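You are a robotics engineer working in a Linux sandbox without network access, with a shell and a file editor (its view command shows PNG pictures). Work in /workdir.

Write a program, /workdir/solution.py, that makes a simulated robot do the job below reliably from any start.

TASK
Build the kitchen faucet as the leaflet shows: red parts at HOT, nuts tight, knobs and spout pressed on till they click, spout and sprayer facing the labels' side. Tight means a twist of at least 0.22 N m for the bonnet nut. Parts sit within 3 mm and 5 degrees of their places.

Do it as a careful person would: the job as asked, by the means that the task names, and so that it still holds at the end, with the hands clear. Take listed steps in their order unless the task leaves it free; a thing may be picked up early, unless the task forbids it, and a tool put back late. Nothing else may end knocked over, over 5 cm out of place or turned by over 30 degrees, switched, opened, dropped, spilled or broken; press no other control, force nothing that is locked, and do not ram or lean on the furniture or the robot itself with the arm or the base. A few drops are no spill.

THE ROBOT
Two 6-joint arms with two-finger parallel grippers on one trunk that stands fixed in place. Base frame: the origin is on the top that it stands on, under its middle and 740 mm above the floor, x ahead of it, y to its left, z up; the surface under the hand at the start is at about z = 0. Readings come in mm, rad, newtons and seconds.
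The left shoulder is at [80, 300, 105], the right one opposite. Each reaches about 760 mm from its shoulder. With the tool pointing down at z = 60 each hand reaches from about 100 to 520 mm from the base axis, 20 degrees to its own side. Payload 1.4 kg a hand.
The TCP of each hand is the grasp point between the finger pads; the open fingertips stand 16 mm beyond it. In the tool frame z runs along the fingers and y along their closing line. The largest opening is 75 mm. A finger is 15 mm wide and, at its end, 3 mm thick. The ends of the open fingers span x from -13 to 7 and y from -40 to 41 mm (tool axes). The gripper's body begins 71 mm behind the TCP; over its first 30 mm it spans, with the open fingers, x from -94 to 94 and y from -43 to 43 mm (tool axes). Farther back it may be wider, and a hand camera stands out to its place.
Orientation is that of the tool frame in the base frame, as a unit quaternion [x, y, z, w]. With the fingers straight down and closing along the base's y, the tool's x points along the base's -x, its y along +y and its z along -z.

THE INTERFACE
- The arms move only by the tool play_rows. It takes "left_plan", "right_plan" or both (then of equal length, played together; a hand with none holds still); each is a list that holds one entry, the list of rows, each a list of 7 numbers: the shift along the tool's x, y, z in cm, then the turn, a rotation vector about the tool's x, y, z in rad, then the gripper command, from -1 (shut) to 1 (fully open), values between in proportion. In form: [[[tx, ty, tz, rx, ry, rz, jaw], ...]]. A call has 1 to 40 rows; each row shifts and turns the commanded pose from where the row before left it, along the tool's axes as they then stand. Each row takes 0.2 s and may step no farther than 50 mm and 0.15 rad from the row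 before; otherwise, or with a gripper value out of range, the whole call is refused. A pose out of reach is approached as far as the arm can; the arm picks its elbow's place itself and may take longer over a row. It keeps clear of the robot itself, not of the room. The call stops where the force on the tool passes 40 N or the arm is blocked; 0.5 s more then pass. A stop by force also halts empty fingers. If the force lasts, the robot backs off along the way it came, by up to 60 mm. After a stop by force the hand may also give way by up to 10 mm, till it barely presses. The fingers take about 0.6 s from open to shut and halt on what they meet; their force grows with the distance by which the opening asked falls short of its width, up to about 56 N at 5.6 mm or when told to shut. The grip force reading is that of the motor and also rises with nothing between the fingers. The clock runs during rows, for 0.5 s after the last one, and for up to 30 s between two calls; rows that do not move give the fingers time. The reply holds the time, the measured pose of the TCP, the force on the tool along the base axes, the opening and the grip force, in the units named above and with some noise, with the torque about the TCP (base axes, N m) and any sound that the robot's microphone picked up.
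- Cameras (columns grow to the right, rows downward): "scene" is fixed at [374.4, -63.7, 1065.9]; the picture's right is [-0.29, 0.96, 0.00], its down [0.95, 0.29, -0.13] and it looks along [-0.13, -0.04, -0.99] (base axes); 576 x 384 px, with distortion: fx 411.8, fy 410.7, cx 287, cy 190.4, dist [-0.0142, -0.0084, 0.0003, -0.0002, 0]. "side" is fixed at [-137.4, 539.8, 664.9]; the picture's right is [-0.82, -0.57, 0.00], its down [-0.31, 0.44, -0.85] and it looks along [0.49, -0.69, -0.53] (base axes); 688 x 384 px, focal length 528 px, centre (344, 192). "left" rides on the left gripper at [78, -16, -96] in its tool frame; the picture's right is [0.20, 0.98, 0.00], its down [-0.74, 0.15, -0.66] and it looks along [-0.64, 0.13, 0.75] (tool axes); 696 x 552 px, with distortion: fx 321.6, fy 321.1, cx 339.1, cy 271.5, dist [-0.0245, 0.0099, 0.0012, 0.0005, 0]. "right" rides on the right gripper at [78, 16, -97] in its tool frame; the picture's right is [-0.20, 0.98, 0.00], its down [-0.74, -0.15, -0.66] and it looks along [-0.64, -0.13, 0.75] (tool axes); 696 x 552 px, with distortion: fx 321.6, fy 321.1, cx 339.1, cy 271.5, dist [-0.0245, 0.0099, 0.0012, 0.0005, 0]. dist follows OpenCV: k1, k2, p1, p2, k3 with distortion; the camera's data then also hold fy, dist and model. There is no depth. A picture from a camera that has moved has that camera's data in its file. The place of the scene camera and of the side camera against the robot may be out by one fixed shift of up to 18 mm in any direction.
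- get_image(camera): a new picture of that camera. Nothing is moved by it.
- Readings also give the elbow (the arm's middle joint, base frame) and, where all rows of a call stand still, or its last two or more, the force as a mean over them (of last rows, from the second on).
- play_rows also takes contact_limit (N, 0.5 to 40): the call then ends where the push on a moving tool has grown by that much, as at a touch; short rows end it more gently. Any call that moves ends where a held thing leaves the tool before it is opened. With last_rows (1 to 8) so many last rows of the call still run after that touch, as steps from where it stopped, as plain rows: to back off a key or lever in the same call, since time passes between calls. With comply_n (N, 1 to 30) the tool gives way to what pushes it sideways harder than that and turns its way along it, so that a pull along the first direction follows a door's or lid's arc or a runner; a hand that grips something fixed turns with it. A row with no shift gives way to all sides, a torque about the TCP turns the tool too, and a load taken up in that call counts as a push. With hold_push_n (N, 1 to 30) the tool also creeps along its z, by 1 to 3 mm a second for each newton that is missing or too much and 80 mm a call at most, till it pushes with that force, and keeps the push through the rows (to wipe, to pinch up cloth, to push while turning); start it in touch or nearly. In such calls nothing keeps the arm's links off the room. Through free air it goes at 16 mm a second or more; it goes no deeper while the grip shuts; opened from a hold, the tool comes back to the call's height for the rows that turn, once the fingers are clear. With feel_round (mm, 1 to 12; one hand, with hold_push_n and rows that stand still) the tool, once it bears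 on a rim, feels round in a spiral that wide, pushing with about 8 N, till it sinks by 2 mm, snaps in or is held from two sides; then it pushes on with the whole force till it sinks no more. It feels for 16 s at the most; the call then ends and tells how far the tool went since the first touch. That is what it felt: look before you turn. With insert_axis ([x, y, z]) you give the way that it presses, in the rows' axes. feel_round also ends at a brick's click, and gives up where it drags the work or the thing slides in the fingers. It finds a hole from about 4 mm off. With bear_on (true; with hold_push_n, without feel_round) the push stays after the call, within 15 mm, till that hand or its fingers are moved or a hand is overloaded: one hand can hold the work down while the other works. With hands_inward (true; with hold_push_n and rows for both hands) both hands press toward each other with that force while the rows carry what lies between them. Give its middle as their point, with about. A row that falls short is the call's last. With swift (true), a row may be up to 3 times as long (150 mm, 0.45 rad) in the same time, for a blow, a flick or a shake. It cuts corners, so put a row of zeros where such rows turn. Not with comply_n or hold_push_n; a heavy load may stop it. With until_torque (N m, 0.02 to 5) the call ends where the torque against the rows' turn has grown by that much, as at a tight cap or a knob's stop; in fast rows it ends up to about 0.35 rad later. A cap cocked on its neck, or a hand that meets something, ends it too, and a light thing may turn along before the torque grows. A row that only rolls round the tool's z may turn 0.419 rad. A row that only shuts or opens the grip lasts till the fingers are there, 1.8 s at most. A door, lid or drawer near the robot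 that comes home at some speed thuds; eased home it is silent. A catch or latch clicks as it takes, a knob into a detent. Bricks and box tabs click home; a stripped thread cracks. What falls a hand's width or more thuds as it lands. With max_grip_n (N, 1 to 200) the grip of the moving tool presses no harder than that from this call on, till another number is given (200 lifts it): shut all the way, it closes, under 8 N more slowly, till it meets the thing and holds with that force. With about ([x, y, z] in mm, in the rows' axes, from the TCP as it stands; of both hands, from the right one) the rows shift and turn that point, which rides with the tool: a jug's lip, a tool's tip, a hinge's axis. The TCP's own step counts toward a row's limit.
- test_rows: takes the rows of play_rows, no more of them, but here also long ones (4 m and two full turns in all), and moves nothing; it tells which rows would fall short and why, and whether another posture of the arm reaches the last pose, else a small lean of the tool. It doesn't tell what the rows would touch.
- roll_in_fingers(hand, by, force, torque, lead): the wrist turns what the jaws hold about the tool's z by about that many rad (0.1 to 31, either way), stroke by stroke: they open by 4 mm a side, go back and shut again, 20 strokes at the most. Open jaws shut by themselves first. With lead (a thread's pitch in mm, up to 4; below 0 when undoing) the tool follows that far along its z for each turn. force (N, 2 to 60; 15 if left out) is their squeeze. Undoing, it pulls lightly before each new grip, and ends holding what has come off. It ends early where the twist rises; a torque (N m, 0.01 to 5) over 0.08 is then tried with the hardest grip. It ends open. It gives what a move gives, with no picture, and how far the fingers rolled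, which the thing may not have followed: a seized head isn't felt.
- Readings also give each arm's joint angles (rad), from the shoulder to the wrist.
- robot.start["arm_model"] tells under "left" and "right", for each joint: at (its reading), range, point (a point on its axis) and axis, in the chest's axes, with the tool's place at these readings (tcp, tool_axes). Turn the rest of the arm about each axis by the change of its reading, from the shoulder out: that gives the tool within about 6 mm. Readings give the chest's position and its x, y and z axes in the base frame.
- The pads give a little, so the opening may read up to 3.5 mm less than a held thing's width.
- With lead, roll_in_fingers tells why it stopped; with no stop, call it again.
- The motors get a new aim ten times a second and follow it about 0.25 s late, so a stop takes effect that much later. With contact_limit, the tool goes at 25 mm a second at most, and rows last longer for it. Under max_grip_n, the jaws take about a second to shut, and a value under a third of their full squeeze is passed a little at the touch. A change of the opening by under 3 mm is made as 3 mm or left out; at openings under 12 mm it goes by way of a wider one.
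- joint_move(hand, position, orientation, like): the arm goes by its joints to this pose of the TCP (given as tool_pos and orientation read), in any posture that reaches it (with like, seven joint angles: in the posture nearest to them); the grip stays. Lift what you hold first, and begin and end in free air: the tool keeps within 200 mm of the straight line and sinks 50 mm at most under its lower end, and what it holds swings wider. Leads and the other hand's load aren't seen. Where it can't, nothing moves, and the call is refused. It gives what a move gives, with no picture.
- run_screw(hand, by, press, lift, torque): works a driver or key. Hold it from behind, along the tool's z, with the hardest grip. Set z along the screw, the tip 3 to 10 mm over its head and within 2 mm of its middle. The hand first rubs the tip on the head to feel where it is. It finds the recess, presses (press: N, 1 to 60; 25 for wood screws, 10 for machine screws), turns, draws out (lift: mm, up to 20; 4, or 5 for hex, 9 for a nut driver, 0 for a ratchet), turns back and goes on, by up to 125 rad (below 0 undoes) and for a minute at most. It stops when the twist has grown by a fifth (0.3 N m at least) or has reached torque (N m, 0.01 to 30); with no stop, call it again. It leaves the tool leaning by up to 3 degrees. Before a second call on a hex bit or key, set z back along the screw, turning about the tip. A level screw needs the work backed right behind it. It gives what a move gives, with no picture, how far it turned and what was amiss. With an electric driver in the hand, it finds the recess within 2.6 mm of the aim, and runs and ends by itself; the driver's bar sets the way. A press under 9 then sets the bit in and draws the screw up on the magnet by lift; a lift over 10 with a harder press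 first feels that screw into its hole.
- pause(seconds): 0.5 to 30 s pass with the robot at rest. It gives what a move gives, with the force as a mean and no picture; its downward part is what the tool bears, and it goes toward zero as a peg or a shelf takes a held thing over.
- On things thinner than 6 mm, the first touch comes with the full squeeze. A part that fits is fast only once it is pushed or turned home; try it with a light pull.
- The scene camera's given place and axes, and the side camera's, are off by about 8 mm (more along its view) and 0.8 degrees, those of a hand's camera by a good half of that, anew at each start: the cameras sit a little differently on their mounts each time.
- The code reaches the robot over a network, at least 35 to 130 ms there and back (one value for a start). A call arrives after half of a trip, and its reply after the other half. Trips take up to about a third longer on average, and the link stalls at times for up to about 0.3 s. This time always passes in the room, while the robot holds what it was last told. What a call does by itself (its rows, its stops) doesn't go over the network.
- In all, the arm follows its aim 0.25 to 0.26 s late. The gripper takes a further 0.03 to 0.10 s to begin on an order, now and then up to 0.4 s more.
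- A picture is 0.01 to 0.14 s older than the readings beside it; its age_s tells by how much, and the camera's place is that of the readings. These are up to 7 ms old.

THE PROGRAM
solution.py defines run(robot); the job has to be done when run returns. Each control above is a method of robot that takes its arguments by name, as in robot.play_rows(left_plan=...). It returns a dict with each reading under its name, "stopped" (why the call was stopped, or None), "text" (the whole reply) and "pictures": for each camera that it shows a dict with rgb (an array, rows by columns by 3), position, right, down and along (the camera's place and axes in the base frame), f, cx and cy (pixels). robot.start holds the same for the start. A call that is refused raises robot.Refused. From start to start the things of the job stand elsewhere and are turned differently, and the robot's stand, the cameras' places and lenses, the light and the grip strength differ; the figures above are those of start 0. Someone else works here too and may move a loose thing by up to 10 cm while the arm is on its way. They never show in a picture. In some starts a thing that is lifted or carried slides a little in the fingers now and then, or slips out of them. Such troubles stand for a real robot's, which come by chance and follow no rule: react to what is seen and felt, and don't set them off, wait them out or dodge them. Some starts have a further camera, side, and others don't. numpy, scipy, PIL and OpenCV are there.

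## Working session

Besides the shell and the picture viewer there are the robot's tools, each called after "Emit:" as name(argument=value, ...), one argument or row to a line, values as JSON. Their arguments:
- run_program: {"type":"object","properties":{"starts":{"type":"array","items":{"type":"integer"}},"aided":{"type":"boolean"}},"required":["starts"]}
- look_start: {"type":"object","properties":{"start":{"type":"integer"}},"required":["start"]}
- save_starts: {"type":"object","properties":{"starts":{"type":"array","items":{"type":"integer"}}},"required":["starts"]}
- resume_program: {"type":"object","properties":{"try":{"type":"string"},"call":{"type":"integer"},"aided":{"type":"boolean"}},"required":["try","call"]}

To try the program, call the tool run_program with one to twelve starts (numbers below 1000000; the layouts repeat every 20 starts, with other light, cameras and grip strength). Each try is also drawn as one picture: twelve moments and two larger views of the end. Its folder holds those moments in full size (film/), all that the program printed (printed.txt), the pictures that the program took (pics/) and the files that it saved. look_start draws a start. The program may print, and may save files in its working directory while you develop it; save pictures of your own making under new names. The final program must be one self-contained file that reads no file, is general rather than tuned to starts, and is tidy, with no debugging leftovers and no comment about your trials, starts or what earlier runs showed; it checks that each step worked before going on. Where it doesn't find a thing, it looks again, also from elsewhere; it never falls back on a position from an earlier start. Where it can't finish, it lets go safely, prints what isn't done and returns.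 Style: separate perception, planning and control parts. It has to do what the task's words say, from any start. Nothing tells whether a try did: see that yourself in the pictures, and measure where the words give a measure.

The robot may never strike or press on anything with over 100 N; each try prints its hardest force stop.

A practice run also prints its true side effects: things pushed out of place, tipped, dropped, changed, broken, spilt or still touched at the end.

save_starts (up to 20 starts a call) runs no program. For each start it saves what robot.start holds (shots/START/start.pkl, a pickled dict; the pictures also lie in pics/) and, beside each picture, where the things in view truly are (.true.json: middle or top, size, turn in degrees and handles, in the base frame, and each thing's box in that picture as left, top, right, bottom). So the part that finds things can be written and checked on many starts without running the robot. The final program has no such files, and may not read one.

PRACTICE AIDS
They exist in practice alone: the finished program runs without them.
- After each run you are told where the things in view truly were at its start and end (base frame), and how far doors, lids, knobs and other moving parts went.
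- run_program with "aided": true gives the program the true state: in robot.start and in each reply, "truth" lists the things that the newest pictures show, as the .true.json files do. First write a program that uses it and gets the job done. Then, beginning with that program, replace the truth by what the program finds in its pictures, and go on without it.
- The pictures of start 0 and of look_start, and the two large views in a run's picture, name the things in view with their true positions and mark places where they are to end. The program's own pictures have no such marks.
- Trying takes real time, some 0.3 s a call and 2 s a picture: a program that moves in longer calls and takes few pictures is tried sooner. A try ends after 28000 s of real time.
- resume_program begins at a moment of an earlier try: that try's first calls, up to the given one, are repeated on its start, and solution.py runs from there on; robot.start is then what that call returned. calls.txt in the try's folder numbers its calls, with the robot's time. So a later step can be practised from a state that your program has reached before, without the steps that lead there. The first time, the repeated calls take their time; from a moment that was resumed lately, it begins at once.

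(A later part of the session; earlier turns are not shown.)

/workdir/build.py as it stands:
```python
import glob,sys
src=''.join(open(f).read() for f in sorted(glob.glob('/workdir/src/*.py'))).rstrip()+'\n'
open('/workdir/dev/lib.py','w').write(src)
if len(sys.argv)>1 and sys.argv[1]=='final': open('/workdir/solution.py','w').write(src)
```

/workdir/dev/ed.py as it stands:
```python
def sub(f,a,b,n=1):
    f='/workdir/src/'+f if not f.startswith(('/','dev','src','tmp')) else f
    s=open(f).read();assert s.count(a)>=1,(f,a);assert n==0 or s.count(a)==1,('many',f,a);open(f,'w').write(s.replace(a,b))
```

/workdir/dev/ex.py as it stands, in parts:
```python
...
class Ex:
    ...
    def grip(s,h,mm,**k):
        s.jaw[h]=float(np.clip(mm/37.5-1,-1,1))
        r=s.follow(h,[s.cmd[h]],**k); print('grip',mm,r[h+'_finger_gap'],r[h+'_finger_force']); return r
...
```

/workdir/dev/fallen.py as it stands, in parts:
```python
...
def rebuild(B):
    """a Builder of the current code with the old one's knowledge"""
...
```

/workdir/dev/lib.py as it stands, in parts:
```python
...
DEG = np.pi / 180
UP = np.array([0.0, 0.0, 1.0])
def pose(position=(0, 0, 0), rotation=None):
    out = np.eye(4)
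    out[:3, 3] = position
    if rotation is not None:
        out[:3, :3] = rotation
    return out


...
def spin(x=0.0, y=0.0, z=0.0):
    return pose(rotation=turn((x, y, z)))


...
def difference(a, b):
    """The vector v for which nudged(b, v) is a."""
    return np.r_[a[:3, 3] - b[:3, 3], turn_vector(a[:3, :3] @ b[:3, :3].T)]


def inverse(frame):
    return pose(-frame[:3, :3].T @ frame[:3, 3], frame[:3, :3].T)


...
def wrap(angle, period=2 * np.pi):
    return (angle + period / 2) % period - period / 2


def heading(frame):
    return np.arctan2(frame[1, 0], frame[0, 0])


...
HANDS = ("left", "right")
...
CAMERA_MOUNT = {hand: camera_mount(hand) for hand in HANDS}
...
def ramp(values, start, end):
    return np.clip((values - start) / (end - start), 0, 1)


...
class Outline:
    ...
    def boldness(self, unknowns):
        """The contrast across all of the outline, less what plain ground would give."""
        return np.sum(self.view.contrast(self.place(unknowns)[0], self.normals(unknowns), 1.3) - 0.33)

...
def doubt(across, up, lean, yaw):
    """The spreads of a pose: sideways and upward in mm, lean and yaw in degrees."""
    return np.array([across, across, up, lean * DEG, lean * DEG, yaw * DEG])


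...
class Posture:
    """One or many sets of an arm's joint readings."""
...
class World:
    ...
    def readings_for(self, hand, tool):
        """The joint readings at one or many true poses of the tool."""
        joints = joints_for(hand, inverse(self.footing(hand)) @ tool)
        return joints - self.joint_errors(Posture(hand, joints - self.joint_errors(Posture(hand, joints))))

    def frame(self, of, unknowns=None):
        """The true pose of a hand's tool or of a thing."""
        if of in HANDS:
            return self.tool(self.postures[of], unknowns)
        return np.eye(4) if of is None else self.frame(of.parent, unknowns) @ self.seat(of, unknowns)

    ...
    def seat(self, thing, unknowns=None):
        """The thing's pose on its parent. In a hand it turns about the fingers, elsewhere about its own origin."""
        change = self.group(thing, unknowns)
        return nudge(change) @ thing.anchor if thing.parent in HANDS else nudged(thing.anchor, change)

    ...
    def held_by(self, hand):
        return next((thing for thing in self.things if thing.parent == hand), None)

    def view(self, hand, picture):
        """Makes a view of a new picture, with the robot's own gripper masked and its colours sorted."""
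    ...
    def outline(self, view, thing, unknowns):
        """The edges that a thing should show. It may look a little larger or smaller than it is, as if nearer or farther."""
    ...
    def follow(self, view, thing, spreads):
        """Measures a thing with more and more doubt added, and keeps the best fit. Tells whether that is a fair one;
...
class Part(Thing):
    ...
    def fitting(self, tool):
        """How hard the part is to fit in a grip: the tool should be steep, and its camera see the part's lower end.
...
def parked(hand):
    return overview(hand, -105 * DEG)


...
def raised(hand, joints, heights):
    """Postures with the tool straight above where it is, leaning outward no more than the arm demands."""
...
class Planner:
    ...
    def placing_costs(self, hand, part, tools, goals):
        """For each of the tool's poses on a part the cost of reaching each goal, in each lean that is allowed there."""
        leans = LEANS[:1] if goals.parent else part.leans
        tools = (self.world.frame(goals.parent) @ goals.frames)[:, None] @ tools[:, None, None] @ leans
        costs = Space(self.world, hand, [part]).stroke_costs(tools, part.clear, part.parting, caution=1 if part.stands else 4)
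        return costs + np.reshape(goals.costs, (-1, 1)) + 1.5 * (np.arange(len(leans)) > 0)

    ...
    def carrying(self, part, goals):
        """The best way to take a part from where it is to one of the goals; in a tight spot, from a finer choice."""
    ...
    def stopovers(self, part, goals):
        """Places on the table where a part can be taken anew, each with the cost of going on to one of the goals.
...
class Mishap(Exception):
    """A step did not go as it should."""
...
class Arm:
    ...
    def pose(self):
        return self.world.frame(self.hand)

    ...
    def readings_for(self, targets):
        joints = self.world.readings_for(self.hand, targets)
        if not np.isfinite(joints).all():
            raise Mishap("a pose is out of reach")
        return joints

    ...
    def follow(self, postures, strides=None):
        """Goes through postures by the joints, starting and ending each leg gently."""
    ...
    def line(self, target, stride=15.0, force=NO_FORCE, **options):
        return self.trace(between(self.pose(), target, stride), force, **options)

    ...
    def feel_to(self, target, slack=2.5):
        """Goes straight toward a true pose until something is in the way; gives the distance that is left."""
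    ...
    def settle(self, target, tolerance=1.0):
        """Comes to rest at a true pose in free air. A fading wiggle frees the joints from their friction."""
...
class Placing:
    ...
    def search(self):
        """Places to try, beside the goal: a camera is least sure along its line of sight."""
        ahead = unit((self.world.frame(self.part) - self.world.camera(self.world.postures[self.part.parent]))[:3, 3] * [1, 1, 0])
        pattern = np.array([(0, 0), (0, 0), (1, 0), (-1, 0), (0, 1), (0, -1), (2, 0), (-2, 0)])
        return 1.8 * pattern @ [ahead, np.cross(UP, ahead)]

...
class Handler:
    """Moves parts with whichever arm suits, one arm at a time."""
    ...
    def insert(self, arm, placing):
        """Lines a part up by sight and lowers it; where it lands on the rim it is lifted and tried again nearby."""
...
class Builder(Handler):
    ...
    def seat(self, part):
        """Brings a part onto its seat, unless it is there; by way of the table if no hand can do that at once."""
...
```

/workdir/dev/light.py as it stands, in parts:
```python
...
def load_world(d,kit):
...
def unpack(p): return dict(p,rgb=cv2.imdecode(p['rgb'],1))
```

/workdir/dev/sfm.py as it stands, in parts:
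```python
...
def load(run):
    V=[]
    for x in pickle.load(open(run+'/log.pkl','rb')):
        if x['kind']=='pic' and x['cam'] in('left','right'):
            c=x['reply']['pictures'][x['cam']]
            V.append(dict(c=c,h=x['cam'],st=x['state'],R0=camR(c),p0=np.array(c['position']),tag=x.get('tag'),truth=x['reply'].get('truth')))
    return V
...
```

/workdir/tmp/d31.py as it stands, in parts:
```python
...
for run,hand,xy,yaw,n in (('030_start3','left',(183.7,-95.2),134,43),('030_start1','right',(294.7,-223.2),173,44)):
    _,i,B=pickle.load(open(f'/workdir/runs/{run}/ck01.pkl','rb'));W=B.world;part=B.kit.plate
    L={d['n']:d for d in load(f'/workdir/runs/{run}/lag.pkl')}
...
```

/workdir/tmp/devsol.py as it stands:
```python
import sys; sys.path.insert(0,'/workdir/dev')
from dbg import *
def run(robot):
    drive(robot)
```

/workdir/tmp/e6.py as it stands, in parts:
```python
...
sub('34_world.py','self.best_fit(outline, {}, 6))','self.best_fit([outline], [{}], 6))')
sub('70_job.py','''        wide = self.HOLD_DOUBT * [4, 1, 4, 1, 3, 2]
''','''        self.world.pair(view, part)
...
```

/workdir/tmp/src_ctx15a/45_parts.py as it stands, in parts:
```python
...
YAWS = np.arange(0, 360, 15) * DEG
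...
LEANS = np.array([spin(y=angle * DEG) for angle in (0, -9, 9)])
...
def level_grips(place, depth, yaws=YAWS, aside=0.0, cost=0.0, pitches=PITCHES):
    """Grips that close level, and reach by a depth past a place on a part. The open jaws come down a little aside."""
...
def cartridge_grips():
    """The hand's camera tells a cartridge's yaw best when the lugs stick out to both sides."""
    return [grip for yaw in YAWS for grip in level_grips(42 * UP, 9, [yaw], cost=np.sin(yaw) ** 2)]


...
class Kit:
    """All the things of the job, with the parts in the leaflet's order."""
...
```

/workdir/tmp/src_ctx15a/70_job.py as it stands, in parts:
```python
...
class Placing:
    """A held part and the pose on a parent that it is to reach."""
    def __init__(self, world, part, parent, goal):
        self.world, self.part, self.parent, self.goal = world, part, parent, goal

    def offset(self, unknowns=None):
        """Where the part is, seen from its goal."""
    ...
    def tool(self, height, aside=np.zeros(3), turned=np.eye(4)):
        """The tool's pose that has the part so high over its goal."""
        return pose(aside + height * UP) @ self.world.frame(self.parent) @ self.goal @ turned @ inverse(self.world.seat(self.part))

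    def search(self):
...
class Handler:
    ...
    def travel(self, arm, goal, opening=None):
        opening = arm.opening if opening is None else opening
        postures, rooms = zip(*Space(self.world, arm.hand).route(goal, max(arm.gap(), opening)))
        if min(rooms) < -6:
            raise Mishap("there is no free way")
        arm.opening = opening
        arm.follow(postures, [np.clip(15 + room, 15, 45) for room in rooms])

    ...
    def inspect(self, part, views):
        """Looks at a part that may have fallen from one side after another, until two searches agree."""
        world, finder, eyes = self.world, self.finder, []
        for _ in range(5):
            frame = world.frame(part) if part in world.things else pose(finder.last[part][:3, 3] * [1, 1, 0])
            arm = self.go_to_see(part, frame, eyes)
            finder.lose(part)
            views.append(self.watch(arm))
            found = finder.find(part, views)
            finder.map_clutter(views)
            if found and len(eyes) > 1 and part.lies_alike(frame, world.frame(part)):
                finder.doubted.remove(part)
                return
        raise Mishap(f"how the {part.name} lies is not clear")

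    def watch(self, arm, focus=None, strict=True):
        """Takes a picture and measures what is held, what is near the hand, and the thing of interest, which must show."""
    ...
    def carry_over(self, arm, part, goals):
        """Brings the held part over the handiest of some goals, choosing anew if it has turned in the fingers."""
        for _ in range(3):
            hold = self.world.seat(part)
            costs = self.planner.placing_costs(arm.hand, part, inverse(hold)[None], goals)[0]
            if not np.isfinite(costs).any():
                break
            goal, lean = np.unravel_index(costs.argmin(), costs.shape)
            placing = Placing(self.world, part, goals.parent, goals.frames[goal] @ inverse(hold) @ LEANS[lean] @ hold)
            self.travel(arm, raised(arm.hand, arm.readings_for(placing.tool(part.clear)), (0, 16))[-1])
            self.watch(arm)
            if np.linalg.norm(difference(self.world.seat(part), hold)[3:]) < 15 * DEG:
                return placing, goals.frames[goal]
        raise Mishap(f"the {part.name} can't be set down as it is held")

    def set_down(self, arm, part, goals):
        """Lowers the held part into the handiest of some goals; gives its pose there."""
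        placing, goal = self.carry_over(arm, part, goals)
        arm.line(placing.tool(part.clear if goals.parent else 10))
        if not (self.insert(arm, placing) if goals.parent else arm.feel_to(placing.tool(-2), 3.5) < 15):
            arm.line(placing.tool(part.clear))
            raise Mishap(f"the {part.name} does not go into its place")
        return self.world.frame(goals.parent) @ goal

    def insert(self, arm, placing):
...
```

View /workdir/tmp/a.png

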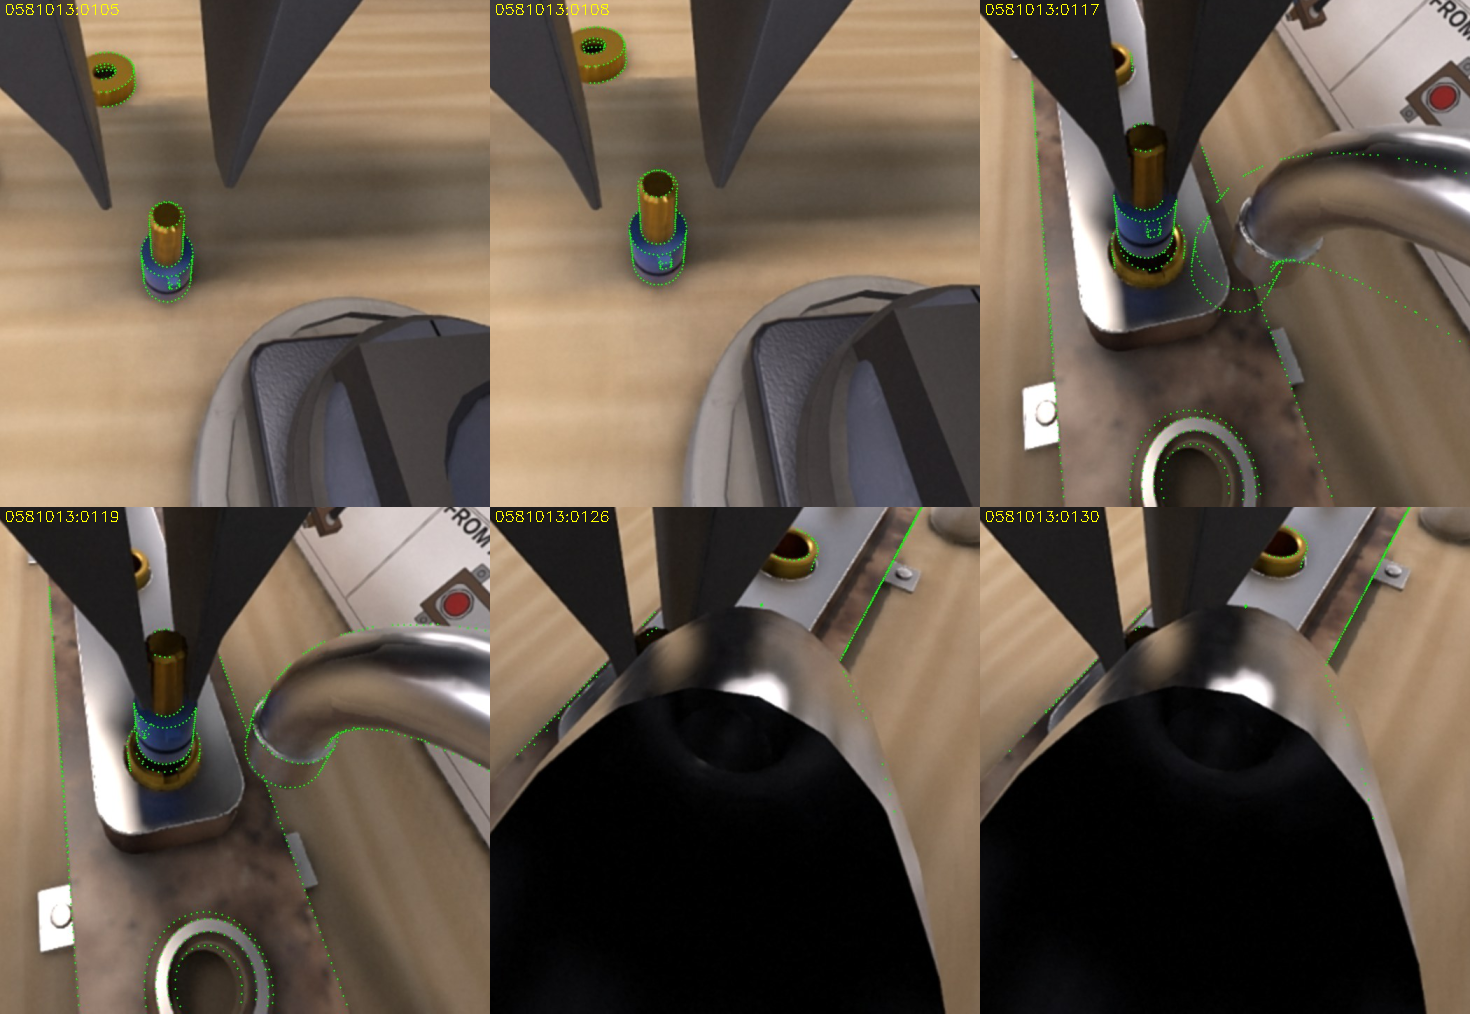

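```bash
cd /workdir && cat > tmp/y4.py <<'E'
import sys;sys.path.insert(0,'/workdir/dev')
from light import *
import pickle,glob
kit=Kit();out=[]
runs=sorted(glob.glob('runs/05[578]_*'))[int(sys.argv[1])::2]
for run in runs:
    cnt={}
    for f in sorted(glob.glob(run+'/w0*.pkl')):
        d=pickle.load(open(f,'rb'))
        if d['n']>230: break
        W=load_world(d['world'],kit);t=W.held_by(d['hand'])
        if t not in kit.cartridges: continue
        cnt[t]=cnt.get(t,0)+1
        if cnt[t]>4: continue
        v=W.view(d['hand'],unpack(d['picture']))
        W.follow(v,t,(Handler.HOLD_DOUBT/2,))
        anchor=t.anchor;yaws=np.arange(-90,90,6)*DEG;m=[]
        eye=(inverse(W.frame(t))@v.camera)[:3,3];T=inverse(W.seat(t))
        for y in yaws:
            t.anchor=anchor@spin(z=y);o=W.outline(v,t,W.belief.mean);m.append(o.boldness(W.belief.mean) if o else 0)
        t.anchor=anchor
        out.append((run[-4:],t.name,d['n'],d['hand'],wrap(np.arctan2(eye[1],eye[0]),np.pi)/DEG,wrap(heading(T),np.pi)/DEG,np.array(m)))
pickle.dump(out,open(f'tmp/yaw{sys.argv[1]}.pkl','wb'))
E
python3 tmp/y4.py 0 & python3 tmp/y4.py 1; wait
cat > tmp/y5.py <<'E'
import pickle,numpy as np
out=pickle.load(open('tmp/yaw0.pkl','rb'))+pickle.load(open('tmp/yaw1.pkl','rb'));Y=np.arange(-90,90,6)
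def show(m):
    k=m.argmax();far=np.abs((Y-Y[k]+90)%180-90)>14
    return f'{Y[k]:3d}/{m[k]-m[far].max():4.1f}'
g={}
for run,name,n,h,a,b,m in out: g.setdefault((run,name[:3],h[0]),[]).append((a,b,m))
for k,v in sorted(g.items(),key=lambda kv:abs(kv[1][0][0])):
    print(*k,'eye %4.0f tool %4.0f'%v[0][:2],' '.join(show(m) for _,_,m in v),'| mean',show(np.mean([m for _,_,m in v],0)))
E
python3 tmp/y5.py
python3 - <<'E'
import glob,re
from collections import Counter
C=Counter()
for f in sorted(glob.glob('/workdir/runs/0[345]*/log.txt')):
    n=0
    for l in open(f):
        if 'stroke 34 rows' in l and last: n+=1
        if ' entered ' in l: last=re.search(r'entered ([a-z ]+) \[',l)[1]
        if 'STEP' in l or 'STAGE' in l: last=None
        if ' down ' in l or 'does not go into' in l:
            if n: C[(last,n,'ok' if ' down ' in l else 'fail')]+=1
            n=0;last=None
print(C)
E
```

```text
t908 red l eye    5 tool    0   0/ 8.1   0/ 8.4   0/ 6.7   0/ 6.9 | mean   0/ 7.5
1016 red l eye    6 tool    1   0/ 6.8   0/ 7.1   0/ 6.4   0/ 6.2 | mean   0/ 6.8
1000 red r eye   -6 tool    0   0/ 8.2   0/ 8.6   0/11.1   0/11.0 | mean   0/10.3
1016 blu r eye   -7 tool   -0   6/ 6.0   0/ 8.0   0/ 7.3   0/ 6.6 | mean   0/ 7.0
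1005 blu r eye   -7 tool    0   0/10.0   0/10.0   0/ 9.8   0/ 8.1 | mean   0/ 9.5
1000 blu r eye   -7 tool   -0   0/ 9.7   0/ 8.4   0/ 8.7   0/ 8.6 | mean   0/ 8.9
t655 blu r eye   -7 tool   -0   0/ 8.6   0/ 8.6   0/ 9.7   0/ 9.3 | mean   0/ 9.1
1002 blu r eye    7 tool   15   0/ 7.5   0/ 5.2   0/ 5.8   0/ 4.8 | mean   0/ 5.8
t914 red l eye    8 tool    0   0/ 8.3   0/ 8.4   0/ 7.7   0/ 7.8 | mean   0/ 8.2
1005 red l eye    8 tool   -0   0/ 9.1   0/ 8.9   0/ 8.6  -6/ 7.2 | mean   0/ 8.8
1001 blu r eye   -8 tool    0   0/ 3.1   0/ 3.2   0/ 5.1   0/ 4.8 | mean   0/ 4.0
t908 blu r eye   -8 tool    0   0/11.5   0/11.7   0/10.8   0/11.1 | mean   0/11.6
1003 blu r eye   -8 tool    0   0/ 7.9   0/ 8.3   0/ 6.7   0/ 9.0 | mean   0/ 8.6
t819 blu r eye   -9 tool   -0   0/ 7.9   0/ 8.2   0/ 9.1   0/ 9.0 | mean   0/ 9.1
1013 red r eye   -9 tool   -0   0/ 7.4   0/ 7.4   0/ 7.9   0/ 8.3 | mean   0/ 8.5
1011 red l eye    9 tool    0   0/ 5.2  -6/ 5.8  -6/ 6.3   0/ 7.6 | mean   0/ 6.1
1006 red l eye    9 tool   -0   0/ 7.5   0/ 9.7   0/ 8.9   0/ 8.4 | mean   0/ 8.6
1001 red r eye   -9 tool   -0   0/ 7.1   6/ 7.3   6/ 6.3  12/ 6.1 | mean   6/ 7.1
t604 red l eye    9 tool    0   0/ 8.6   0/ 8.5   0/ 9.1   0/ 9.4 | mean   0/ 9.1
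1002 red r eye   -9 tool   -0   0/ 8.5   0/ 7.4   0/ 7.8   0/ 6.7 | mean   0/ 7.7
1012 blu l eye   10 tool   -0   6/ 6.6   6/ 7.0   0/ 6.9   6/ 6.8 | mean   6/ 7.0
1003 red l eye   10 tool   -0   0/ 8.2   0/10.0   0/ 8.1   0/ 8.0 | mean   0/ 9.0
t910 red r eye  -10 tool    0   0/ 7.5   0/ 8.3   0/ 8.2   0/ 8.3 | mean   0/ 8.1
1009 red r eye  -12 tool   -0   0/ 8.8   0/ 8.2   0/ 8.3   0/ 8.2 | mean   0/ 8.8
1012 red l eye   13 tool   -0   0/ 7.3   0/ 8.7   0/ 7.7   0/ 8.6 | mean   0/ 8.3
t655 red l eye   21 tool   15   0/ 6.5   0/ 5.8   0/ 6.6   0/ 6.6 | mean   0/ 6.8
1011 blu l eye  -22 tool  -30   0/ 7.1   0/ 3.7   0/ 8.1   0/ 7.6 | mean   0/ 6.9
1007 blu r eye  -24 tool  -15  -6/ 6.5   0/ 5.5  -6/ 8.3  -6/ 7.6 | mean  -6/ 6.5
1006 blu r eye   32 tool   45   0/ 6.4   0/ 4.6   0/ 5.9   0/ 5.6 | mean   0/ 5.9
t819 red r eye  -39 tool  -30   0/ 3.5  12/ 3.0   6/ 1.8   6/ 1.7 | mean   6/ 2.3
1007 red r eye  -42 tool  -30  42/ 1.1 -30/ 0.2  48/ 0.2   0/ 0.1 | mean  48/ 1.0
t604 blu r eye   51 tool   60  -6/ 1.1  -6/ 2.0  -6/ 4.6  -6/ 4.4 | mean  -6/ 3.0
t914 blu r eye   54 tool   60   0/ 2.6  12/ 0.7  12/ 1.8  12/ 1.2 | mean  12/ 1.3
t910 blu r eye  -55 tool  -45  30/ 1.4 -12/ 0.1  72/ 0.1  30/ 0.5 | mean  30/ 0.4
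1009 blu r eye  -68 tool  -44  18/ 0.3  54/ 0.1  54/ 1.1  54/ 0.1 | mean  54/ 0.2
1013 blu r eye   78 tool   90  18/ 0.8 -48/ 0.3 -48/ 0.6 -48/ 1.5 | mean -48/ 0.4
Counter({('blue cartridge', 1, 'ok'): 5, ('spout', 1, 'ok'): 2, ('blue cartridge', 2, 'ok'): 1, ('blue cartridge', 3, 'ok'): 1, ('spout', 3, 'ok'): 1, ('spout', 4, 'ok'): 1, ('side sprayer', 1, 'ok'): 1, ('spout', 3, 'fail'): 1, ('blue cartridge', 6, 'fail'): 1, ('blue cartridge', 7, 'fail'): 1})
```

```bash
cd /workdir && cat > tmp/e1.py <<'E'
import sys;sys.path.insert(0,'dev')
from ed import sub
sub('45_parts.py','''    """The hand's camera tells a cartridge's yaw best when the lugs stick out to both sides."""
    return [grip for yaw in YAWS for grip in level_grips(42 * UP, 9, [yaw], cost=np.sin(yaw) ** 2)]
''','''    """The hand's camera tells a cartridge's yaw only while it sees the lugs stick out to both sides."""
    def end_on(tool):
        x, y = np.abs([(tool @ CAMERA_MOUNT[hand])[:2, 3] for hand in HANDS]).T
        return y ** 2 / (x ** 2 + y ** 2) + 4 * ramp(np.arctan2(y, x), 27 * DEG, 40 * DEG)

    return [grip._replace(fitting=end_on(grip.tool)) for grip in level_grips(42 * UP, 9)]
''')
sub('70_job.py','''        self.world, self.part, self.parent, self.goal = world, part, parent, goal

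''','''        self.world, self.part, self.parent, self.goal, self.hold = world, part, parent, goal, world.seat(part)

    def outdated(self):
        """Whether the part has since turned so far in the fingers that the hand can't follow it without a new plan."""
        return np.linalg.norm(difference(self.world.seat(self.part), self.hold)[3:]) > 15 * DEG

''')
sub('70_job.py','''        return pose(aside + height * UP) @ self.world.frame(self.parent) @ self.goal @ turned @ inverse(self.world.seat(self.part))
''','''        hold = self.hold if self.outdated() else self.world.seat(self.part)
        return pose(aside + height * UP) @ self.world.frame(self.parent) @ self.goal @ turned @ inverse(hold)
''')
sub('70_job.py','''        """Brings the held part over the handiest of some goals, choosing anew if it has turned in the fingers."""
        for _ in range(3):
            hold = self.world.seat(part)
            costs = self.planner.placing_costs(arm.hand, part, inverse(hold)[None], goals)[0]
            if not np.isfinite(costs).any():
                break
            goal, lean = np.unravel_index(costs.argmin(), costs.shape)
            placing = Placing(self.world, part, goals.parent, goals.frames[goal] @ inverse(hold) @ LEANS[lean] @ hold)
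            self.travel(arm, raised(arm.hand, arm.readings_for(placing.tool(part.clear)), (0, 16))[-1])
            self.watch(arm)
            if np.linalg.norm(difference(self.world.seat(part), hold)[3:]) < 15 * DEG:
                return placing, goals.frames[goal]
        raise Mishap(f"the {part.name} can't be set down as it is held")

    def set_down(self, arm, part, goals):
        """Lowers the held part into the handiest of some goals; gives its pose there."""
        placing, goal = self.carry_over(arm, part, goals)
        arm.line(placing.tool(part.clear if goals.parent else 10))
        if not (self.insert(arm, placing) if goals.parent else arm.feel_to(placing.tool(-2), 3.5) < 15):
            arm.line(placing.tool(part.clear))
            raise Mishap(f"the {part.name} does not go into its place")
        return self.world.frame(goals.parent) @ goal
''','''        """Brings the held part over the handiest of some goals, and looks at it there."""
        hold = self.world.seat(part)
        costs = self.planner.placing_costs(arm.hand, part, inverse(hold)[None], goals)[0]
        if not np.isfinite(costs).any():
            raise Mishap(f"the {part.name} can't be set down as it is held")
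        goal, lean = np.unravel_index(costs.argmin(), costs.shape)
        placing = Placing(self.world, part, goals.parent, goals.frames[goal] @ inverse(hold) @ LEANS[lean] @ hold)
        self.travel(arm, raised(arm.hand, arm.readings_for(placing.tool(part.clear)), (0, 16))[-1])
        self.watch(arm)
        return placing, goals.frames[goal]

    def set_down(self, arm, part, goals):
        """Lowers the held part into one of some goals, choosing anew if it turns in the fingers; gives its pose there."""
        for _ in range(4):
            placing, goal = self.carry_over(arm, part, goals)
            if placing.outdated():
                continue
            arm.line(placing.tool(part.clear if goals.parent else 10))
            if self.insert(arm, placing) if goals.parent else arm.feel_to(placing.tool(-2), 3.5) < 15:
                return self.world.frame(goals.parent) @ goal
            arm.line(placing.tool(part.clear))
            if not placing.outdated():
                break
        raise Mishap(f"the {part.name} does not go into its place")
''')
sub('70_job.py','''                self.watch(arm)
            arm.settle(placing.tool(hover, aside), 0.7)
''','''                self.watch(arm)
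            if placing.outdated():
                break
            arm.settle(placing.tool(hover, aside), 0.7)
''')
E
python3 tmp/e1.py && python3 build.py && cat tmp/b1.py; cat dev/fallen.py | head -40
cat > tmp/h1.py <<'E'
import sys;sys.path.insert(0,'/workdir/dev')
from light import *
import pickle,glob
kit=Kit()
for run in sorted(glob.glob('runs/05[578]_*')):
    ref=None;worst={}
    for f in sorted(glob.glob(run+'/w0*.pkl')):
        d=pickle.load(open(f,'rb'));W=load_world(d['world'],kit);t=W.held_by(d['hand'])
        if not t: continue
        if d['by']=='carry_over': ref=W.seat(t);key=(t.name,d['n'])
        elif d['by']=='insert': worst[key]=max(worst.get(key,0),np.linalg.norm(difference(W.seat(t),ref)[3:])/DEG)
    print(run[-4:],[(k,round(v)) for k,v in worst.items() if v>7])
E
python3 tmp/h1.py
```

```text
import sys;sys.path[:0]=['/workdir/dev']
from replay import *
import time,glob
runs=sys.argv[1:]
for run in runs:
    try: B=builder(run,1)
    except Exception as e: print(run,'ERR',repr(e));continue
    W,P,K=B.world,B.planner,B.kit
    for g in HANDS: W.postures[g]=Posture(g,parked(g));W.gaps[g]=75.
    out=[];t0=time.time()
    for step,part in B.steps()[1:]:
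        if part not in W.things: out.append(part.name+' missing');continue
        n=step.__name__
        if n=='seat':
            goals=Goals(K.body,part.seat@part.turns)
            if not part.stands: goals=Goals(K.body,part.seat@ALL_TURNS,(YAWS>0)+0.3*np.abs(wrap(YAWS)))
            c=P.carrying(part,goals);s='%.1f%s'%(c.cost,(c.hand or '-')[0])
            if c.cost>=5:
                so=P.stopovers(part,goals)
                s+='/%.1f'%(P.carrying(part,so).cost if len(so.frames) else np.inf)
            W.put(part,part.seat,doubt(.4,1,.5,1.5),K.body)
        elif n=='press': c=P.pressing(part);s='%.1f%s'%(c.cost,(c.hand or '-')[0])
        elif n=='tighten':
            c=P.turning(part,W.frame(K.body)@part.seat@shift(z=-4.2),-210*DEG);s='%.1f%s %d'%(c.cost,(c.hand or '-')[0],(c.goal or 0)/DEG)
        else: continue
        out.append(f'{n[0]}{part.name.split()[-1][:4]} {s}')
    print(run,'%.0fs'%(time.time()-t0),' | '.join(out),flush=True)
"""offline bench on the dropped-part states"""
import sys,os
sys.path.insert(0,'/workdir/dev')
from hx import *
TRUTH={
215:"deck plate [455, -106, 31] tilt 153 | red cartridge [180, -183, 10] tilt 90 | blue cartridge [180, -142, 10] tilt 90 | spout ring [256, -286, 8] tilt 0 | side sprayer [362, -320, 16] tilt 91 | bonnet nut [236, -120, 6] tilt 180 | red knob [417, 127, 23] tilt 90 | bonnet nut [228, 80, 6] tilt 0 | blue knob [88, 17, 23] tilt 90 | spout [410, -255, 38] tilt 99",
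216:"red cartridge [455, 105, 10] tilt 90 | blue cartridge [464, -85, 10] tilt 90 | red knob [293, 227, 19] tilt 0 | blue knob [353, 137, 19] tilt 180 | spout [528, 57, 79] tilt 145",
217:"deck plate [241, -58, 13] tilt 0 | red cartridge [436, -156, 27] tilt 0 | blue cartridge [370, 111, 10] tilt 90 | spout ring [107, -65, 8] tilt 0 | side sprayer [243, -305, 16] tilt 91 | bonnet nut [141, 70, 6] tilt 0 | red knob [364, 167, 19] tilt 180 | bonnet nut [272, 138, 6] tilt 180 | blue knob [372, 218, 19] tilt 180 | spout [310, -159, 56] tilt 104",
218:"red cartridge [190, 45, 10] tilt 90 | blue cartridge [477, 206, 10] tilt 90 | side sprayer [424, -296, 16] tilt 91 | red knob [337, 207, 19] tilt 180 | blue knob [463, 141, 19] tilt 180 | spout [482, -133, 24] tilt 70",
202:"deck plate [206, -88, 13] tilt 0 | red cartridge [263, -181, 10] tilt 90 | blue cartridge [267, 63, 10] tilt 90 | spout ring [351, -323, 46] tilt 155 | side sprayer [305, -286, 38] tilt 105 | bonnet nut [88, 4, 6] tilt 0 | red knob [312, 151, 23] tilt 90 | bonnet nut [302, 58, 6] tilt 0 | blue knob [562, 154, 23] tilt 90 | spout [428, -238, 89] tilt 29"}
import re
def truth(s): return [(m[1].strip(),np.array(eval(m[2]),float),int(m[3])) for m in re.finditer(r'([a-z ]+) (\[.*?\]) tilt (\d+)',TRUTH[s])]
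def rebuild(B):
    """a Builder of the current code with the old one's knowledge"""
    kit=Kit();W=B.world;old=[B.kit.body,B.kit.holder]+B.kit.parts;new=[kit.body,kit.holder]+kit.parts;m=dict(zip(old,new))
    for o,n in m.items():
        n.anchor=o.anchor;n.parent=m.get(o.parent,o.parent)
        if hasattr(o,'seat'): n.seat=o.seat
    W.things=[m[t] for t in W.things];W.held_views=[]
    W.belief.slots={(m[k] if k in m else (m[k[0]],k[1]) if k[0] in m else k):v for k,v in W.belief.slots.items()}
    N=Builder.__new__(Builder);N.__dict__=dict(B.__dict__);N.kit=kit;N.finder=Finder(W,kit);N.planner=Planner(W)
    N.holder_failed=False;N.origins={m[t]:f for t,f in getattr(B,'origins',{}).items()}
    if hasattr(B.finder,'doubted'): N.finder.doubted={m[t] for t in B.finder.doubted};N.finder.last.update({m[t]:f for t,f in B.finder.last.items()})
    N.seated={m[t] for t in B.seated};N.depths={m[t]:d for t,d in B.depths.items()}
    N.faced={m[t] for t in getattr(B,'faced',())}
    return N
def case(s,k=0):
    d=glob.glob(f'/workdir/runs/0*_start{s}/views.pkl')[-1][:-9]
    n,_,B=pickle.load(open(d+'ck00.pkl','rb'));V=pickle.load(open(d+'views.pkl','rb'))[0][k]
    for v in V: v.rgb=v.rgb.astype(np.float32)
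    return rebuild(B),V
def report(B,s):
    W=B.world;out=[]
    for t in B.kit.parts:
        tr=[x for x in truth(s) if x[0]==t.name]
        if t not in W.things: out.append(f'{t.name}: MISSING'+('' if tr else '?'));continue
        F=W.frame(t);c=carry(F,t.shape.middle)
        if tr:
            _,p,a=min(tr,key=lambda x:np.linalg.norm(x[1]-c));out.append(f'{t.name}: {np.linalg.norm(p-c):.0f}mm tilt {tilt(F)/DEG:.0f}/{a}')
        else: out.append(f'{t.name}: {np.round(c)} tilt {tilt(F)/DEG:.0f}')
t604 []
t655 []
t819 []
t908 []
t910 [(('blue cartridge', 106), 18)]
t914 []
1000 []
1001 []
1003 []
1005 []
1006 []
1007 []
1002 []
1009 [(('blue cartridge', 107), 39)]
1011 []
1012 []
1013 [(('blue cartridge', 114), 49)]
1016 []
```

```bash
cd /workdir && cat > tmp/b2.py <<'E'
import sys;sys.path[:0]=['/workdir/dev']
from fallen import *
import time,glob
for run in sorted(glob.glob('runs/05[578]_*'))[int(sys.argv[1])::2]:
    B=rebuild(pickle.load(open(run+'/ck01.pkl','rb'))[2])
    W,P,K=B.world,B.planner,B.kit
    for g in HANDS: W.postures[g]=Posture(g,parked(g));W.gaps[g]=75.
    out=[];t0=time.time()
    for part in K.cartridges:
        goals=Goals(K.body,part.seat@part.turns)
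        c=P.carrying(part,goals);s='%.1f%s fit %.1f pitch %.0f'%(c.cost,(c.hand or '-')[0],c.grip.fitting[HANDS.index(c.hand)],np.arccos(-c.grip.tool[2,2])/DEG)
        if c.cost>=5:
            so=P.stopovers(part,goals)
            s+=' /relay %.1f'%(P.carrying(part,so).cost if len(so.frames) else np.inf)
        W.put(part,part.seat,doubt(.4,1,.5,1.5),K.body);out.append(s)
    print(run,'%.0fs'%(time.time()-t0),' | '.join(out),flush=True)
E
python3 tmp/b2.py 0 & python3 tmp/b2.py 1; wait
```

```text
runs/055_start655 1s 1.2l fit 0.1 pitch 38 | 0.5r fit 0.0 pitch 10
runs/055_start604 1s 0.6l fit 0.0 pitch 10 | 1.6r fit 0.2 pitch 30
runs/055_start908 1s 1.5l fit 0.1 pitch 20 | 1.1r fit 0.0 pitch 10
runs/055_start819 1s 0.6r fit 0.0 pitch 10 | 0.8r fit 0.0 pitch 20
runs/055_start914 0s 0.6l fit 0.0 pitch 20 | 1.5r fit 0.0 pitch 46
runs/055_start910 1s 0.6r fit 0.0 pitch 10 | 1.6r fit 0.0 pitch 10
runs/057_start1001 1s 0.6r fit 0.0 pitch 10 | 1.1r fit 0.0 pitch 38
runs/057_start1000 1s 1.0r fit 0.2 pitch 10 | 0.6r fit 0.0 pitch 20
runs/057_start1005 1s 0.6r fit 0.0 pitch 20 | 0.6r fit 0.0 pitch 20
runs/057_start1003 0s 0.5l fit 0.0 pitch 10 | 1.0r fit 0.1 pitch 30
runs/057_start1007 1s 1.9r fit 0.0 pitch 10 | 1.8r fit 0.1 pitch 38
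runs/057_start1006 1s 0.6r fit 0.0 pitch 20 | 1.6r fit 0.0 pitch 10
runs/058_start1009 1s 0.7l fit 0.0 pitch 20 | 1.8r fit 0.1 pitch 0
runs/058_start1002 0s 0.6r fit 0.0 pitch 20 | 1.4r fit 0.0 pitch 38
runs/058_start1012 1s 1.5l fit 0.2 pitch 10 | 1.9l fit 0.1 pitch 38
runs/058_start1011 0s 0.6l fit 0.0 pitch 10 | 1.3l fit 0.1 pitch 38
runs/058_start1016 0s 0.6l fit 0.0 pitch 20 | 1.2r fit 0.1 pitch 20
runs/058_start1013 7s 1.0r fit 0.0 pitch 20 | 5.0r fit 3.7 pitch 38 /relay 1.8
```

```bash
cd /workdir && python3 - <<'E'
import sys;sys.path.insert(0,'dev')
from ed import sub
sub('45_parts.py','+ 4 * ramp(np.arctan2(y, x), 27 * DEG, 40 * DEG)','+ 5 * ramp(np.arctan2(y, x), 27 * DEG, 38 * DEG)')
E
python3 build.py final && cp solution.py tmp/final_059.py && rm -rf tmp/src_ctx15b && cp -r src tmp/src_ctx15b && awk 'length>135' solution.py | wc -l && cp tmp/devsol.py solution.py
```

```text
0
```

Emit:
run_program(
  starts=[1033,1010,1029,1027,1017,1018],
)

```text
start 1033: the program ran to its end; ended at 1236 s after 636 calls; force stops 0; side effects: none; picture: runs/059_start1033/film.png
truly, at the start (base frame, mm): deck plate middle [162.0, -111.0, 13.0], turned 75.0 degrees; red cartridge middle [420.0, -16.0, 27.0], turned 169.0 degrees; blue cartridge middle [78.0, 52.0, 27.0], turned 8.0 degrees; spout ring middle [175.0, -294.0, 8.0], turned 78.0 degrees; side sprayer middle [338.0, -497.0, 60.0], turned 112.0 degrees; bonnet nut middle [197.0, 79.0, 6.0], turned -71.0 degrees; red knob middle [397.0, 55.0, 19.0], turned 148.0 degrees; bonnet nut middle [133.0, 152.0, 6.0], turned -9.0 degrees; blue knob middle [283.0, 151.0, 19.0], turned -145.0 degrees; spout middle [363.0, -332.0, 101.0], turned -160.0 degrees; panel cover middle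 [295.0, 295.0, 30.0], turned -180.0 degrees; cover rest middle [295.0, 295.0, 9.0], turned -90.0 degrees; parts holder middle [332.0, -408.0, 15.0], turned -70.0 degrees; faucet leaflet middle [568.0, -135.0, 133.0], turned -90.0 degrees; panel leaflet middle [564.0, 570.0, 133.0], turned -90.0 degrees
truly, at the end (base frame, mm): deck plate middle [326.0, -144.0, 58.0], turned 90.0 degrees; red cartridge middle [325.0, -43.0, 80.0], turned 87.0 degrees; blue cartridge middle [325.0, -246.0, 80.0], turned 87.0 degrees; spout ring middle [325.0, -144.0, 78.0], turned -147.0 degrees; side sprayer middle [320.0, -317.0, 89.0], turned -89.0 degrees; bonnet nut middle [325.0, -247.0, 77.0], turned -126.0 degrees; red knob middle [325.0, -43.0, 107.0], turned -161.0 degrees; bonnet nut middle [325.0, -43.0, 77.0], turned -78.0 degrees; blue knob middle [325.0, -246.0, 107.0], turned 109.0 degrees; spout middle [266.0, -145.0, 149.0], turned -90.0 degrees; parts holder middle [332.0, -408.0, 15.0], turned -70.0 degrees; panel cover middle [295.0, 295.0, 30.0], turned -180.0 degrees
DONE surveys 3 |

start 1010: the program ran to its end; ended at 1025 s after 537 calls; force stops 0; side effects: none; picture: runs/059_start1010/film.png
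truly, at the start (base frame, mm): deck plate middle [218.0, -97.0, 13.0], turned -101.0 degrees; red cartridge middle [295.0, 71.0, 27.0], turned -148.0 degrees; blue cartridge middle [383.0, -111.0, 27.0], turned 167.0 degrees; spout ring middle [129.0, -224.0, 8.0], turned 180.0 degrees; side sprayer middle [192.0, -409.0, 60.0], turned 81.0 degrees; bonnet nut middle [121.0, 15.0, 6.0], turned 89.0 degrees; red knob middle [390.0, 66.0, 19.0], turned -164.0 degrees; bonnet nut middle [26.0, 105.0, 6.0], turned -134.0 degrees; blue knob middle [277.0, 158.0, 19.0], turned 77.0 degrees; spout middle [365.0, -388.0, 101.0], turned 157.0 degrees; panel cover middle [295.0, 295.0, 30.0], turned -180.0 degrees; cover rest middle [295.0, 295.0, 9.0], turned -90.0 degrees; faucet leaflet middle [558.0, -119.0, 133.0], turned -87.0 degrees; parts holder middle [290.0, -422.0, 15.0], turned -113.0 degrees; panel leaflet middle [564.0, 570.0, 133.0], turned -90.0 degrees
truly, at the end (base frame, mm): deck plate middle [326.0, -146.0, 58.0], turned -90.0 degrees; red cartridge middle [325.0, -44.0, 80.0], turned -93.0 degrees; blue cartridge middle [325.0, -246.0, 80.0], turned -93.0 degrees; spout ring middle [325.0, -145.0, 78.0], turned -30.0 degrees; side sprayer middle [320.0, -317.0, 89.0], turned -90.0 degrees; bonnet nut middle [325.0, -247.0, 77.0], turned 73.0 degrees; red knob middle [325.0, -44.0, 107.0], turned -180.0 degrees; bonnet nut middle [325.0, -43.0, 77.0], turned -108.0 degrees; blue knob middle [325.0, -246.0, 107.0], turned -12.0 degrees; spout middle [266.0, -145.0, 149.0], turned -90.0 degrees; parts holder middle [289.0, -423.0, 15.0], turned -114.0 degrees; panel cover middle [295.0, 295.0, 30.0], turned -180.0 degrees
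DONE surveys 1 |

start 1029: the program ran to its end; ended at 1220 s after 651 calls; force stops 0; side effects: none; picture: runs/059_start1029/film.png
truly, at the start (base frame, mm): deck plate middle [252.0, -92.0, 13.0], turned -86.0 degrees; red cartridge middle [142.0, 152.0, 27.0], turned 33.0 degrees; blue cartridge middle [140.0, -129.0, 27.0], turned 132.0 degrees; spout ring middle [148.0, -210.0, 8.0], turned -169.0 degrees; side sprayer middle [247.0, -361.0, 60.0], turned 171.0 degrees; bonnet nut middle [259.0, 83.0, 6.0], turned -98.0 degrees; red knob middle [372.0, 122.0, 19.0], turned 8.0 degrees; bonnet nut middle [486.0, 163.0, 6.0], turned 136.0 degrees; blue knob middle [516.0, 240.0, 19.0], turned 180.0 degrees; spout middle [346.0, -284.0, 100.0], turned 157.0 degrees; panel cover middle [345.0, 345.0, 30.0], turned -180.0 degrees; cover rest middle [345.0, 345.0, 9.0], turned -90.0 degrees; faucet leaflet middle [559.0, -182.0, 133.0], turned -95.0 degrees; parts holder middle [272.0, -318.0, 15.0], turned -114.0 degrees; panel leaflet middle [614.0, 620.0, 133.0], turned -90.0 degrees
truly, at the end (base frame, mm): deck plate middle [374.0, -96.0, 58.0], turned -90.0 degrees; red cartridge middle [375.0, 7.0, 80.0], turned -93.0 degrees; blue cartridge middle [375.0, -197.0, 80.0], turned 87.0 degrees; spout ring middle [375.0, -95.0, 78.0], turned -79.0 degrees; side sprayer middle [369.0, -267.0, 89.0], turned -90.0 degrees; bonnet nut middle [375.0, -197.0, 77.0], turned -170.0 degrees; red knob middle [375.0, 7.0, 107.0], turned -24.0 degrees; bonnet nut middle [375.0, 7.0, 77.0], turned 174.0 degrees; blue knob middle [375.0, -197.0, 107.0], turned 119.0 degrees; spout middle [316.0, -96.0, 149.0], turned -89.0 degrees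; parts holder middle [271.0, -318.0, 15.0], turned -114.0 degrees; panel cover middle [345.0, 345.0, 30.0], turned -180.0 degrees
DONE surveys 1 |

start 1027: the program ran to its end; ended at 1593 s after 507 calls; force stops 0; side effects: none; picture: runs/059_start1027/film.png
truly, at the start (base frame, mm): deck plate middle [230.0, -209.0, 13.0], turned 64.0 degrees; red cartridge middle [431.0, -298.0, 27.0], turned 175.0 degrees; blue cartridge middle [162.0, 53.0, 27.0], turned -27.0 degrees; spout ring middle [73.0, -462.0, 8.0], turned -96.0 degrees; side sprayer middle [424.0, -627.0, 60.0], turned -159.0 degrees; bonnet nut middle [109.0, -97.0, 6.0], turned 112.0 degrees; red knob middle [355.0, -42.0, 19.0], turned -84.0 degrees; bonnet nut middle [266.0, -2.0, 6.0], turned 82.0 degrees; blue knob middle [491.0, -58.0, 19.0], turned 115.0 degrees; spout middle [374.0, -484.0, 101.0], turned 173.0 degrees; panel cover middle [345.0, 145.0, 30.0], turned -180.0 degrees; cover rest middle [345.0, 145.0, 9.0], turned -90.0 degrees; faucet leaflet middle [614.0, -325.0, 133.0], turned -90.0 degrees; panel leaflet middle [614.0, 420.0, 133.0], turned -90.0 degrees; parts holder middle [312.0, -537.0, 15.0], turned -97.0 degrees
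truly, at the end (base frame, mm): deck plate middle [230.0, -209.0, 13.0], turned 64.0 degrees; red cartridge middle [431.0, -298.0, 27.0], turned 175.0 degrees; blue cartridge middle [162.0, 53.0, 27.0], turned -27.0 degrees; spout ring middle [73.0, -462.0, 8.0], turned -96.0 degrees; side sprayer middle [424.0, -627.0, 60.0], turned -159.0 degrees; bonnet nut middle [109.0, -97.0, 6.0], turned 112.0 degrees; red knob middle [355.0, -42.0, 19.0], turned -84.0 degrees; bonnet nut middle [266.0, -2.0, 6.0], turned 82.0 degrees; blue knob middle [491.0, -58.0, 19.0], turned 115.0 degrees; spout middle [374.0, -484.0, 101.0], turned 173.0 degrees; parts holder middle [312.0, -537.0, 15.0], turned -97.0 degrees
FAILED at [0] surveys 11 | deck plate: the deck plate is not to be seen | deck plate: how the deck plate lies is not clear | deck plate: how the deck plate lies is not clear | deck plate: there is no free way | deck plate: there is no free way | deck plate: there is no free way | deck plate: how the deck plate lies is not clear | deck plate: how the deck plate lies is not clear | deck plate: how the deck plate lies is not clear | deck plate: h

start 1017: the program ran to its end; ended at 1102 s after 589 calls; force stops 0; side effects: none; picture: runs/059_start1017/film.png
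truly, at the start (base frame, mm): deck plate middle [239.0, -55.0, 13.0], turned -83.0 degrees; red cartridge middle [436.0, -156.0, 27.0], turned 39.0 degrees; blue cartridge middle [289.0, 164.0, 27.0], turned -165.0 degrees; spout ring middle [106.0, -60.0, 8.0], turned -143.0 degrees; side sprayer middle [245.0, -402.0, 60.0], turned 75.0 degrees; bonnet nut middle [142.0, 80.0, 6.0], turned -174.0 degrees; red knob middle [424.0, 111.0, 19.0], turned 96.0 degrees; bonnet nut middle [273.0, 220.0, 6.0], turned -133.0 degrees; blue knob middle [465.0, 206.0, 19.0], turned 87.0 degrees; spout middle [365.0, -303.0, 100.0], turned -158.0 degrees; panel cover middle [345.0, 345.0, 30.0], turned -180.0 degrees; cover rest middle [345.0, 345.0, 9.0], turned -90.0 degrees; parts holder middle [337.0, -380.0, 15.0], turned -68.0 degrees; faucet leaflet middle [593.0, -51.0, 133.0], turned -88.0 degrees; panel leaflet middle [614.0, 620.0, 133.0], turned -90.0 degrees
truly, at the end (base frame, mm): deck plate middle [376.0, -96.0, 58.0], turned -90.0 degrees; blue cartridge middle [375.0, -196.0, 80.0], turned -93.0 degrees; spout ring middle [375.0, -95.0, 78.0], turned 173.0 degrees; side sprayer middle [370.0, -267.0, 89.0], turned -90.0 degrees; bonnet nut middle [375.0, -197.0, 77.0], turned -131.0 degrees; red knob middle [375.0, 7.0, 107.0], turned 52.0 degrees; bonnet nut middle [375.0, 7.0, 77.0], turned 105.0 degrees; blue knob middle [375.0, -196.0, 107.0], turned 0.0 degrees; spout middle [316.0, -96.0, 149.0], turned -89.0 degrees; panel cover middle [345.0, 345.0, 30.0], turned -180.0 degrees; cover rest middle [345.0, 345.0, 9.0], turned -90.0 degrees
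DONE surveys 1 |

start 1018: the program ran to its end; ended at 1176 s after 592 calls; force stops 0; side effects: none; picture: runs/059_start1018/film.png
truly, at the start (base frame, mm): deck plate middle [243.0, -18.0, 13.0], turned -93.0 degrees; red cartridge middle [135.0, -16.0, 27.0], turned 85.0 degrees; blue cartridge middle [464.0, 169.0, 27.0], turned 87.0 degrees; spout ring middle [223.0, -268.0, 8.0], turned -79.0 degrees; side sprayer middle [305.0, -335.0, 60.0], turned 50.0 degrees; bonnet nut middle [164.0, 101.0, 6.0], turned -128.0 degrees; red knob middle [397.0, 141.0, 19.0], turned 57.0 degrees; bonnet nut middle [214.0, 184.0, 6.0], turned -17.0 degrees; blue knob middle [408.0, 258.0, 19.0], turned 153.0 degrees; spout middle [468.0, -297.0, 101.0], turned 168.0 degrees; panel cover middle [345.0, 395.0, 30.0], turned -180.0 degrees; cover rest middle [345.0, 395.0, 9.0], turned -90.0 degrees; parts holder middle [402.0, -345.0, 15.0], turned -102.0 degrees; faucet leaflet middle [614.0, -75.0, 133.0], turned -90.0 degrees; panel leaflet middle [614.0, 670.0, 133.0], turned -90.0 degrees
truly, at the end (base frame, mm): deck plate middle [376.0, -45.0, 58.0], turned -90.0 degrees; red cartridge middle [375.0, 56.0, 80.0], turned -93.0 degrees; blue cartridge middle [375.0, -147.0, 80.0], turned 87.0 degrees; spout ring middle [375.0, -45.0, 78.0], turned -64.0 degrees; side sprayer middle [369.0, -217.0, 89.0], turned -90.0 degrees; bonnet nut middle [375.0, -147.0, 77.0], turned 139.0 degrees; red knob middle [375.0, 56.0, 107.0], turned 129.0 degrees; bonnet nut middle [375.0, 57.0, 77.0], turned 69.0 degrees; blue knob middle [375.0, -147.0, 107.0], turned 47.0 degrees; spout middle [316.0, -45.0, 149.0], turned -90.0 degrees;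 panel cover middle [345.0, 395.0, 30.0], turned -180.0 degrees; cover rest middle [345.0, 395.0, 9.0], turned -90.0 degrees
DONE surveys 1 |
```

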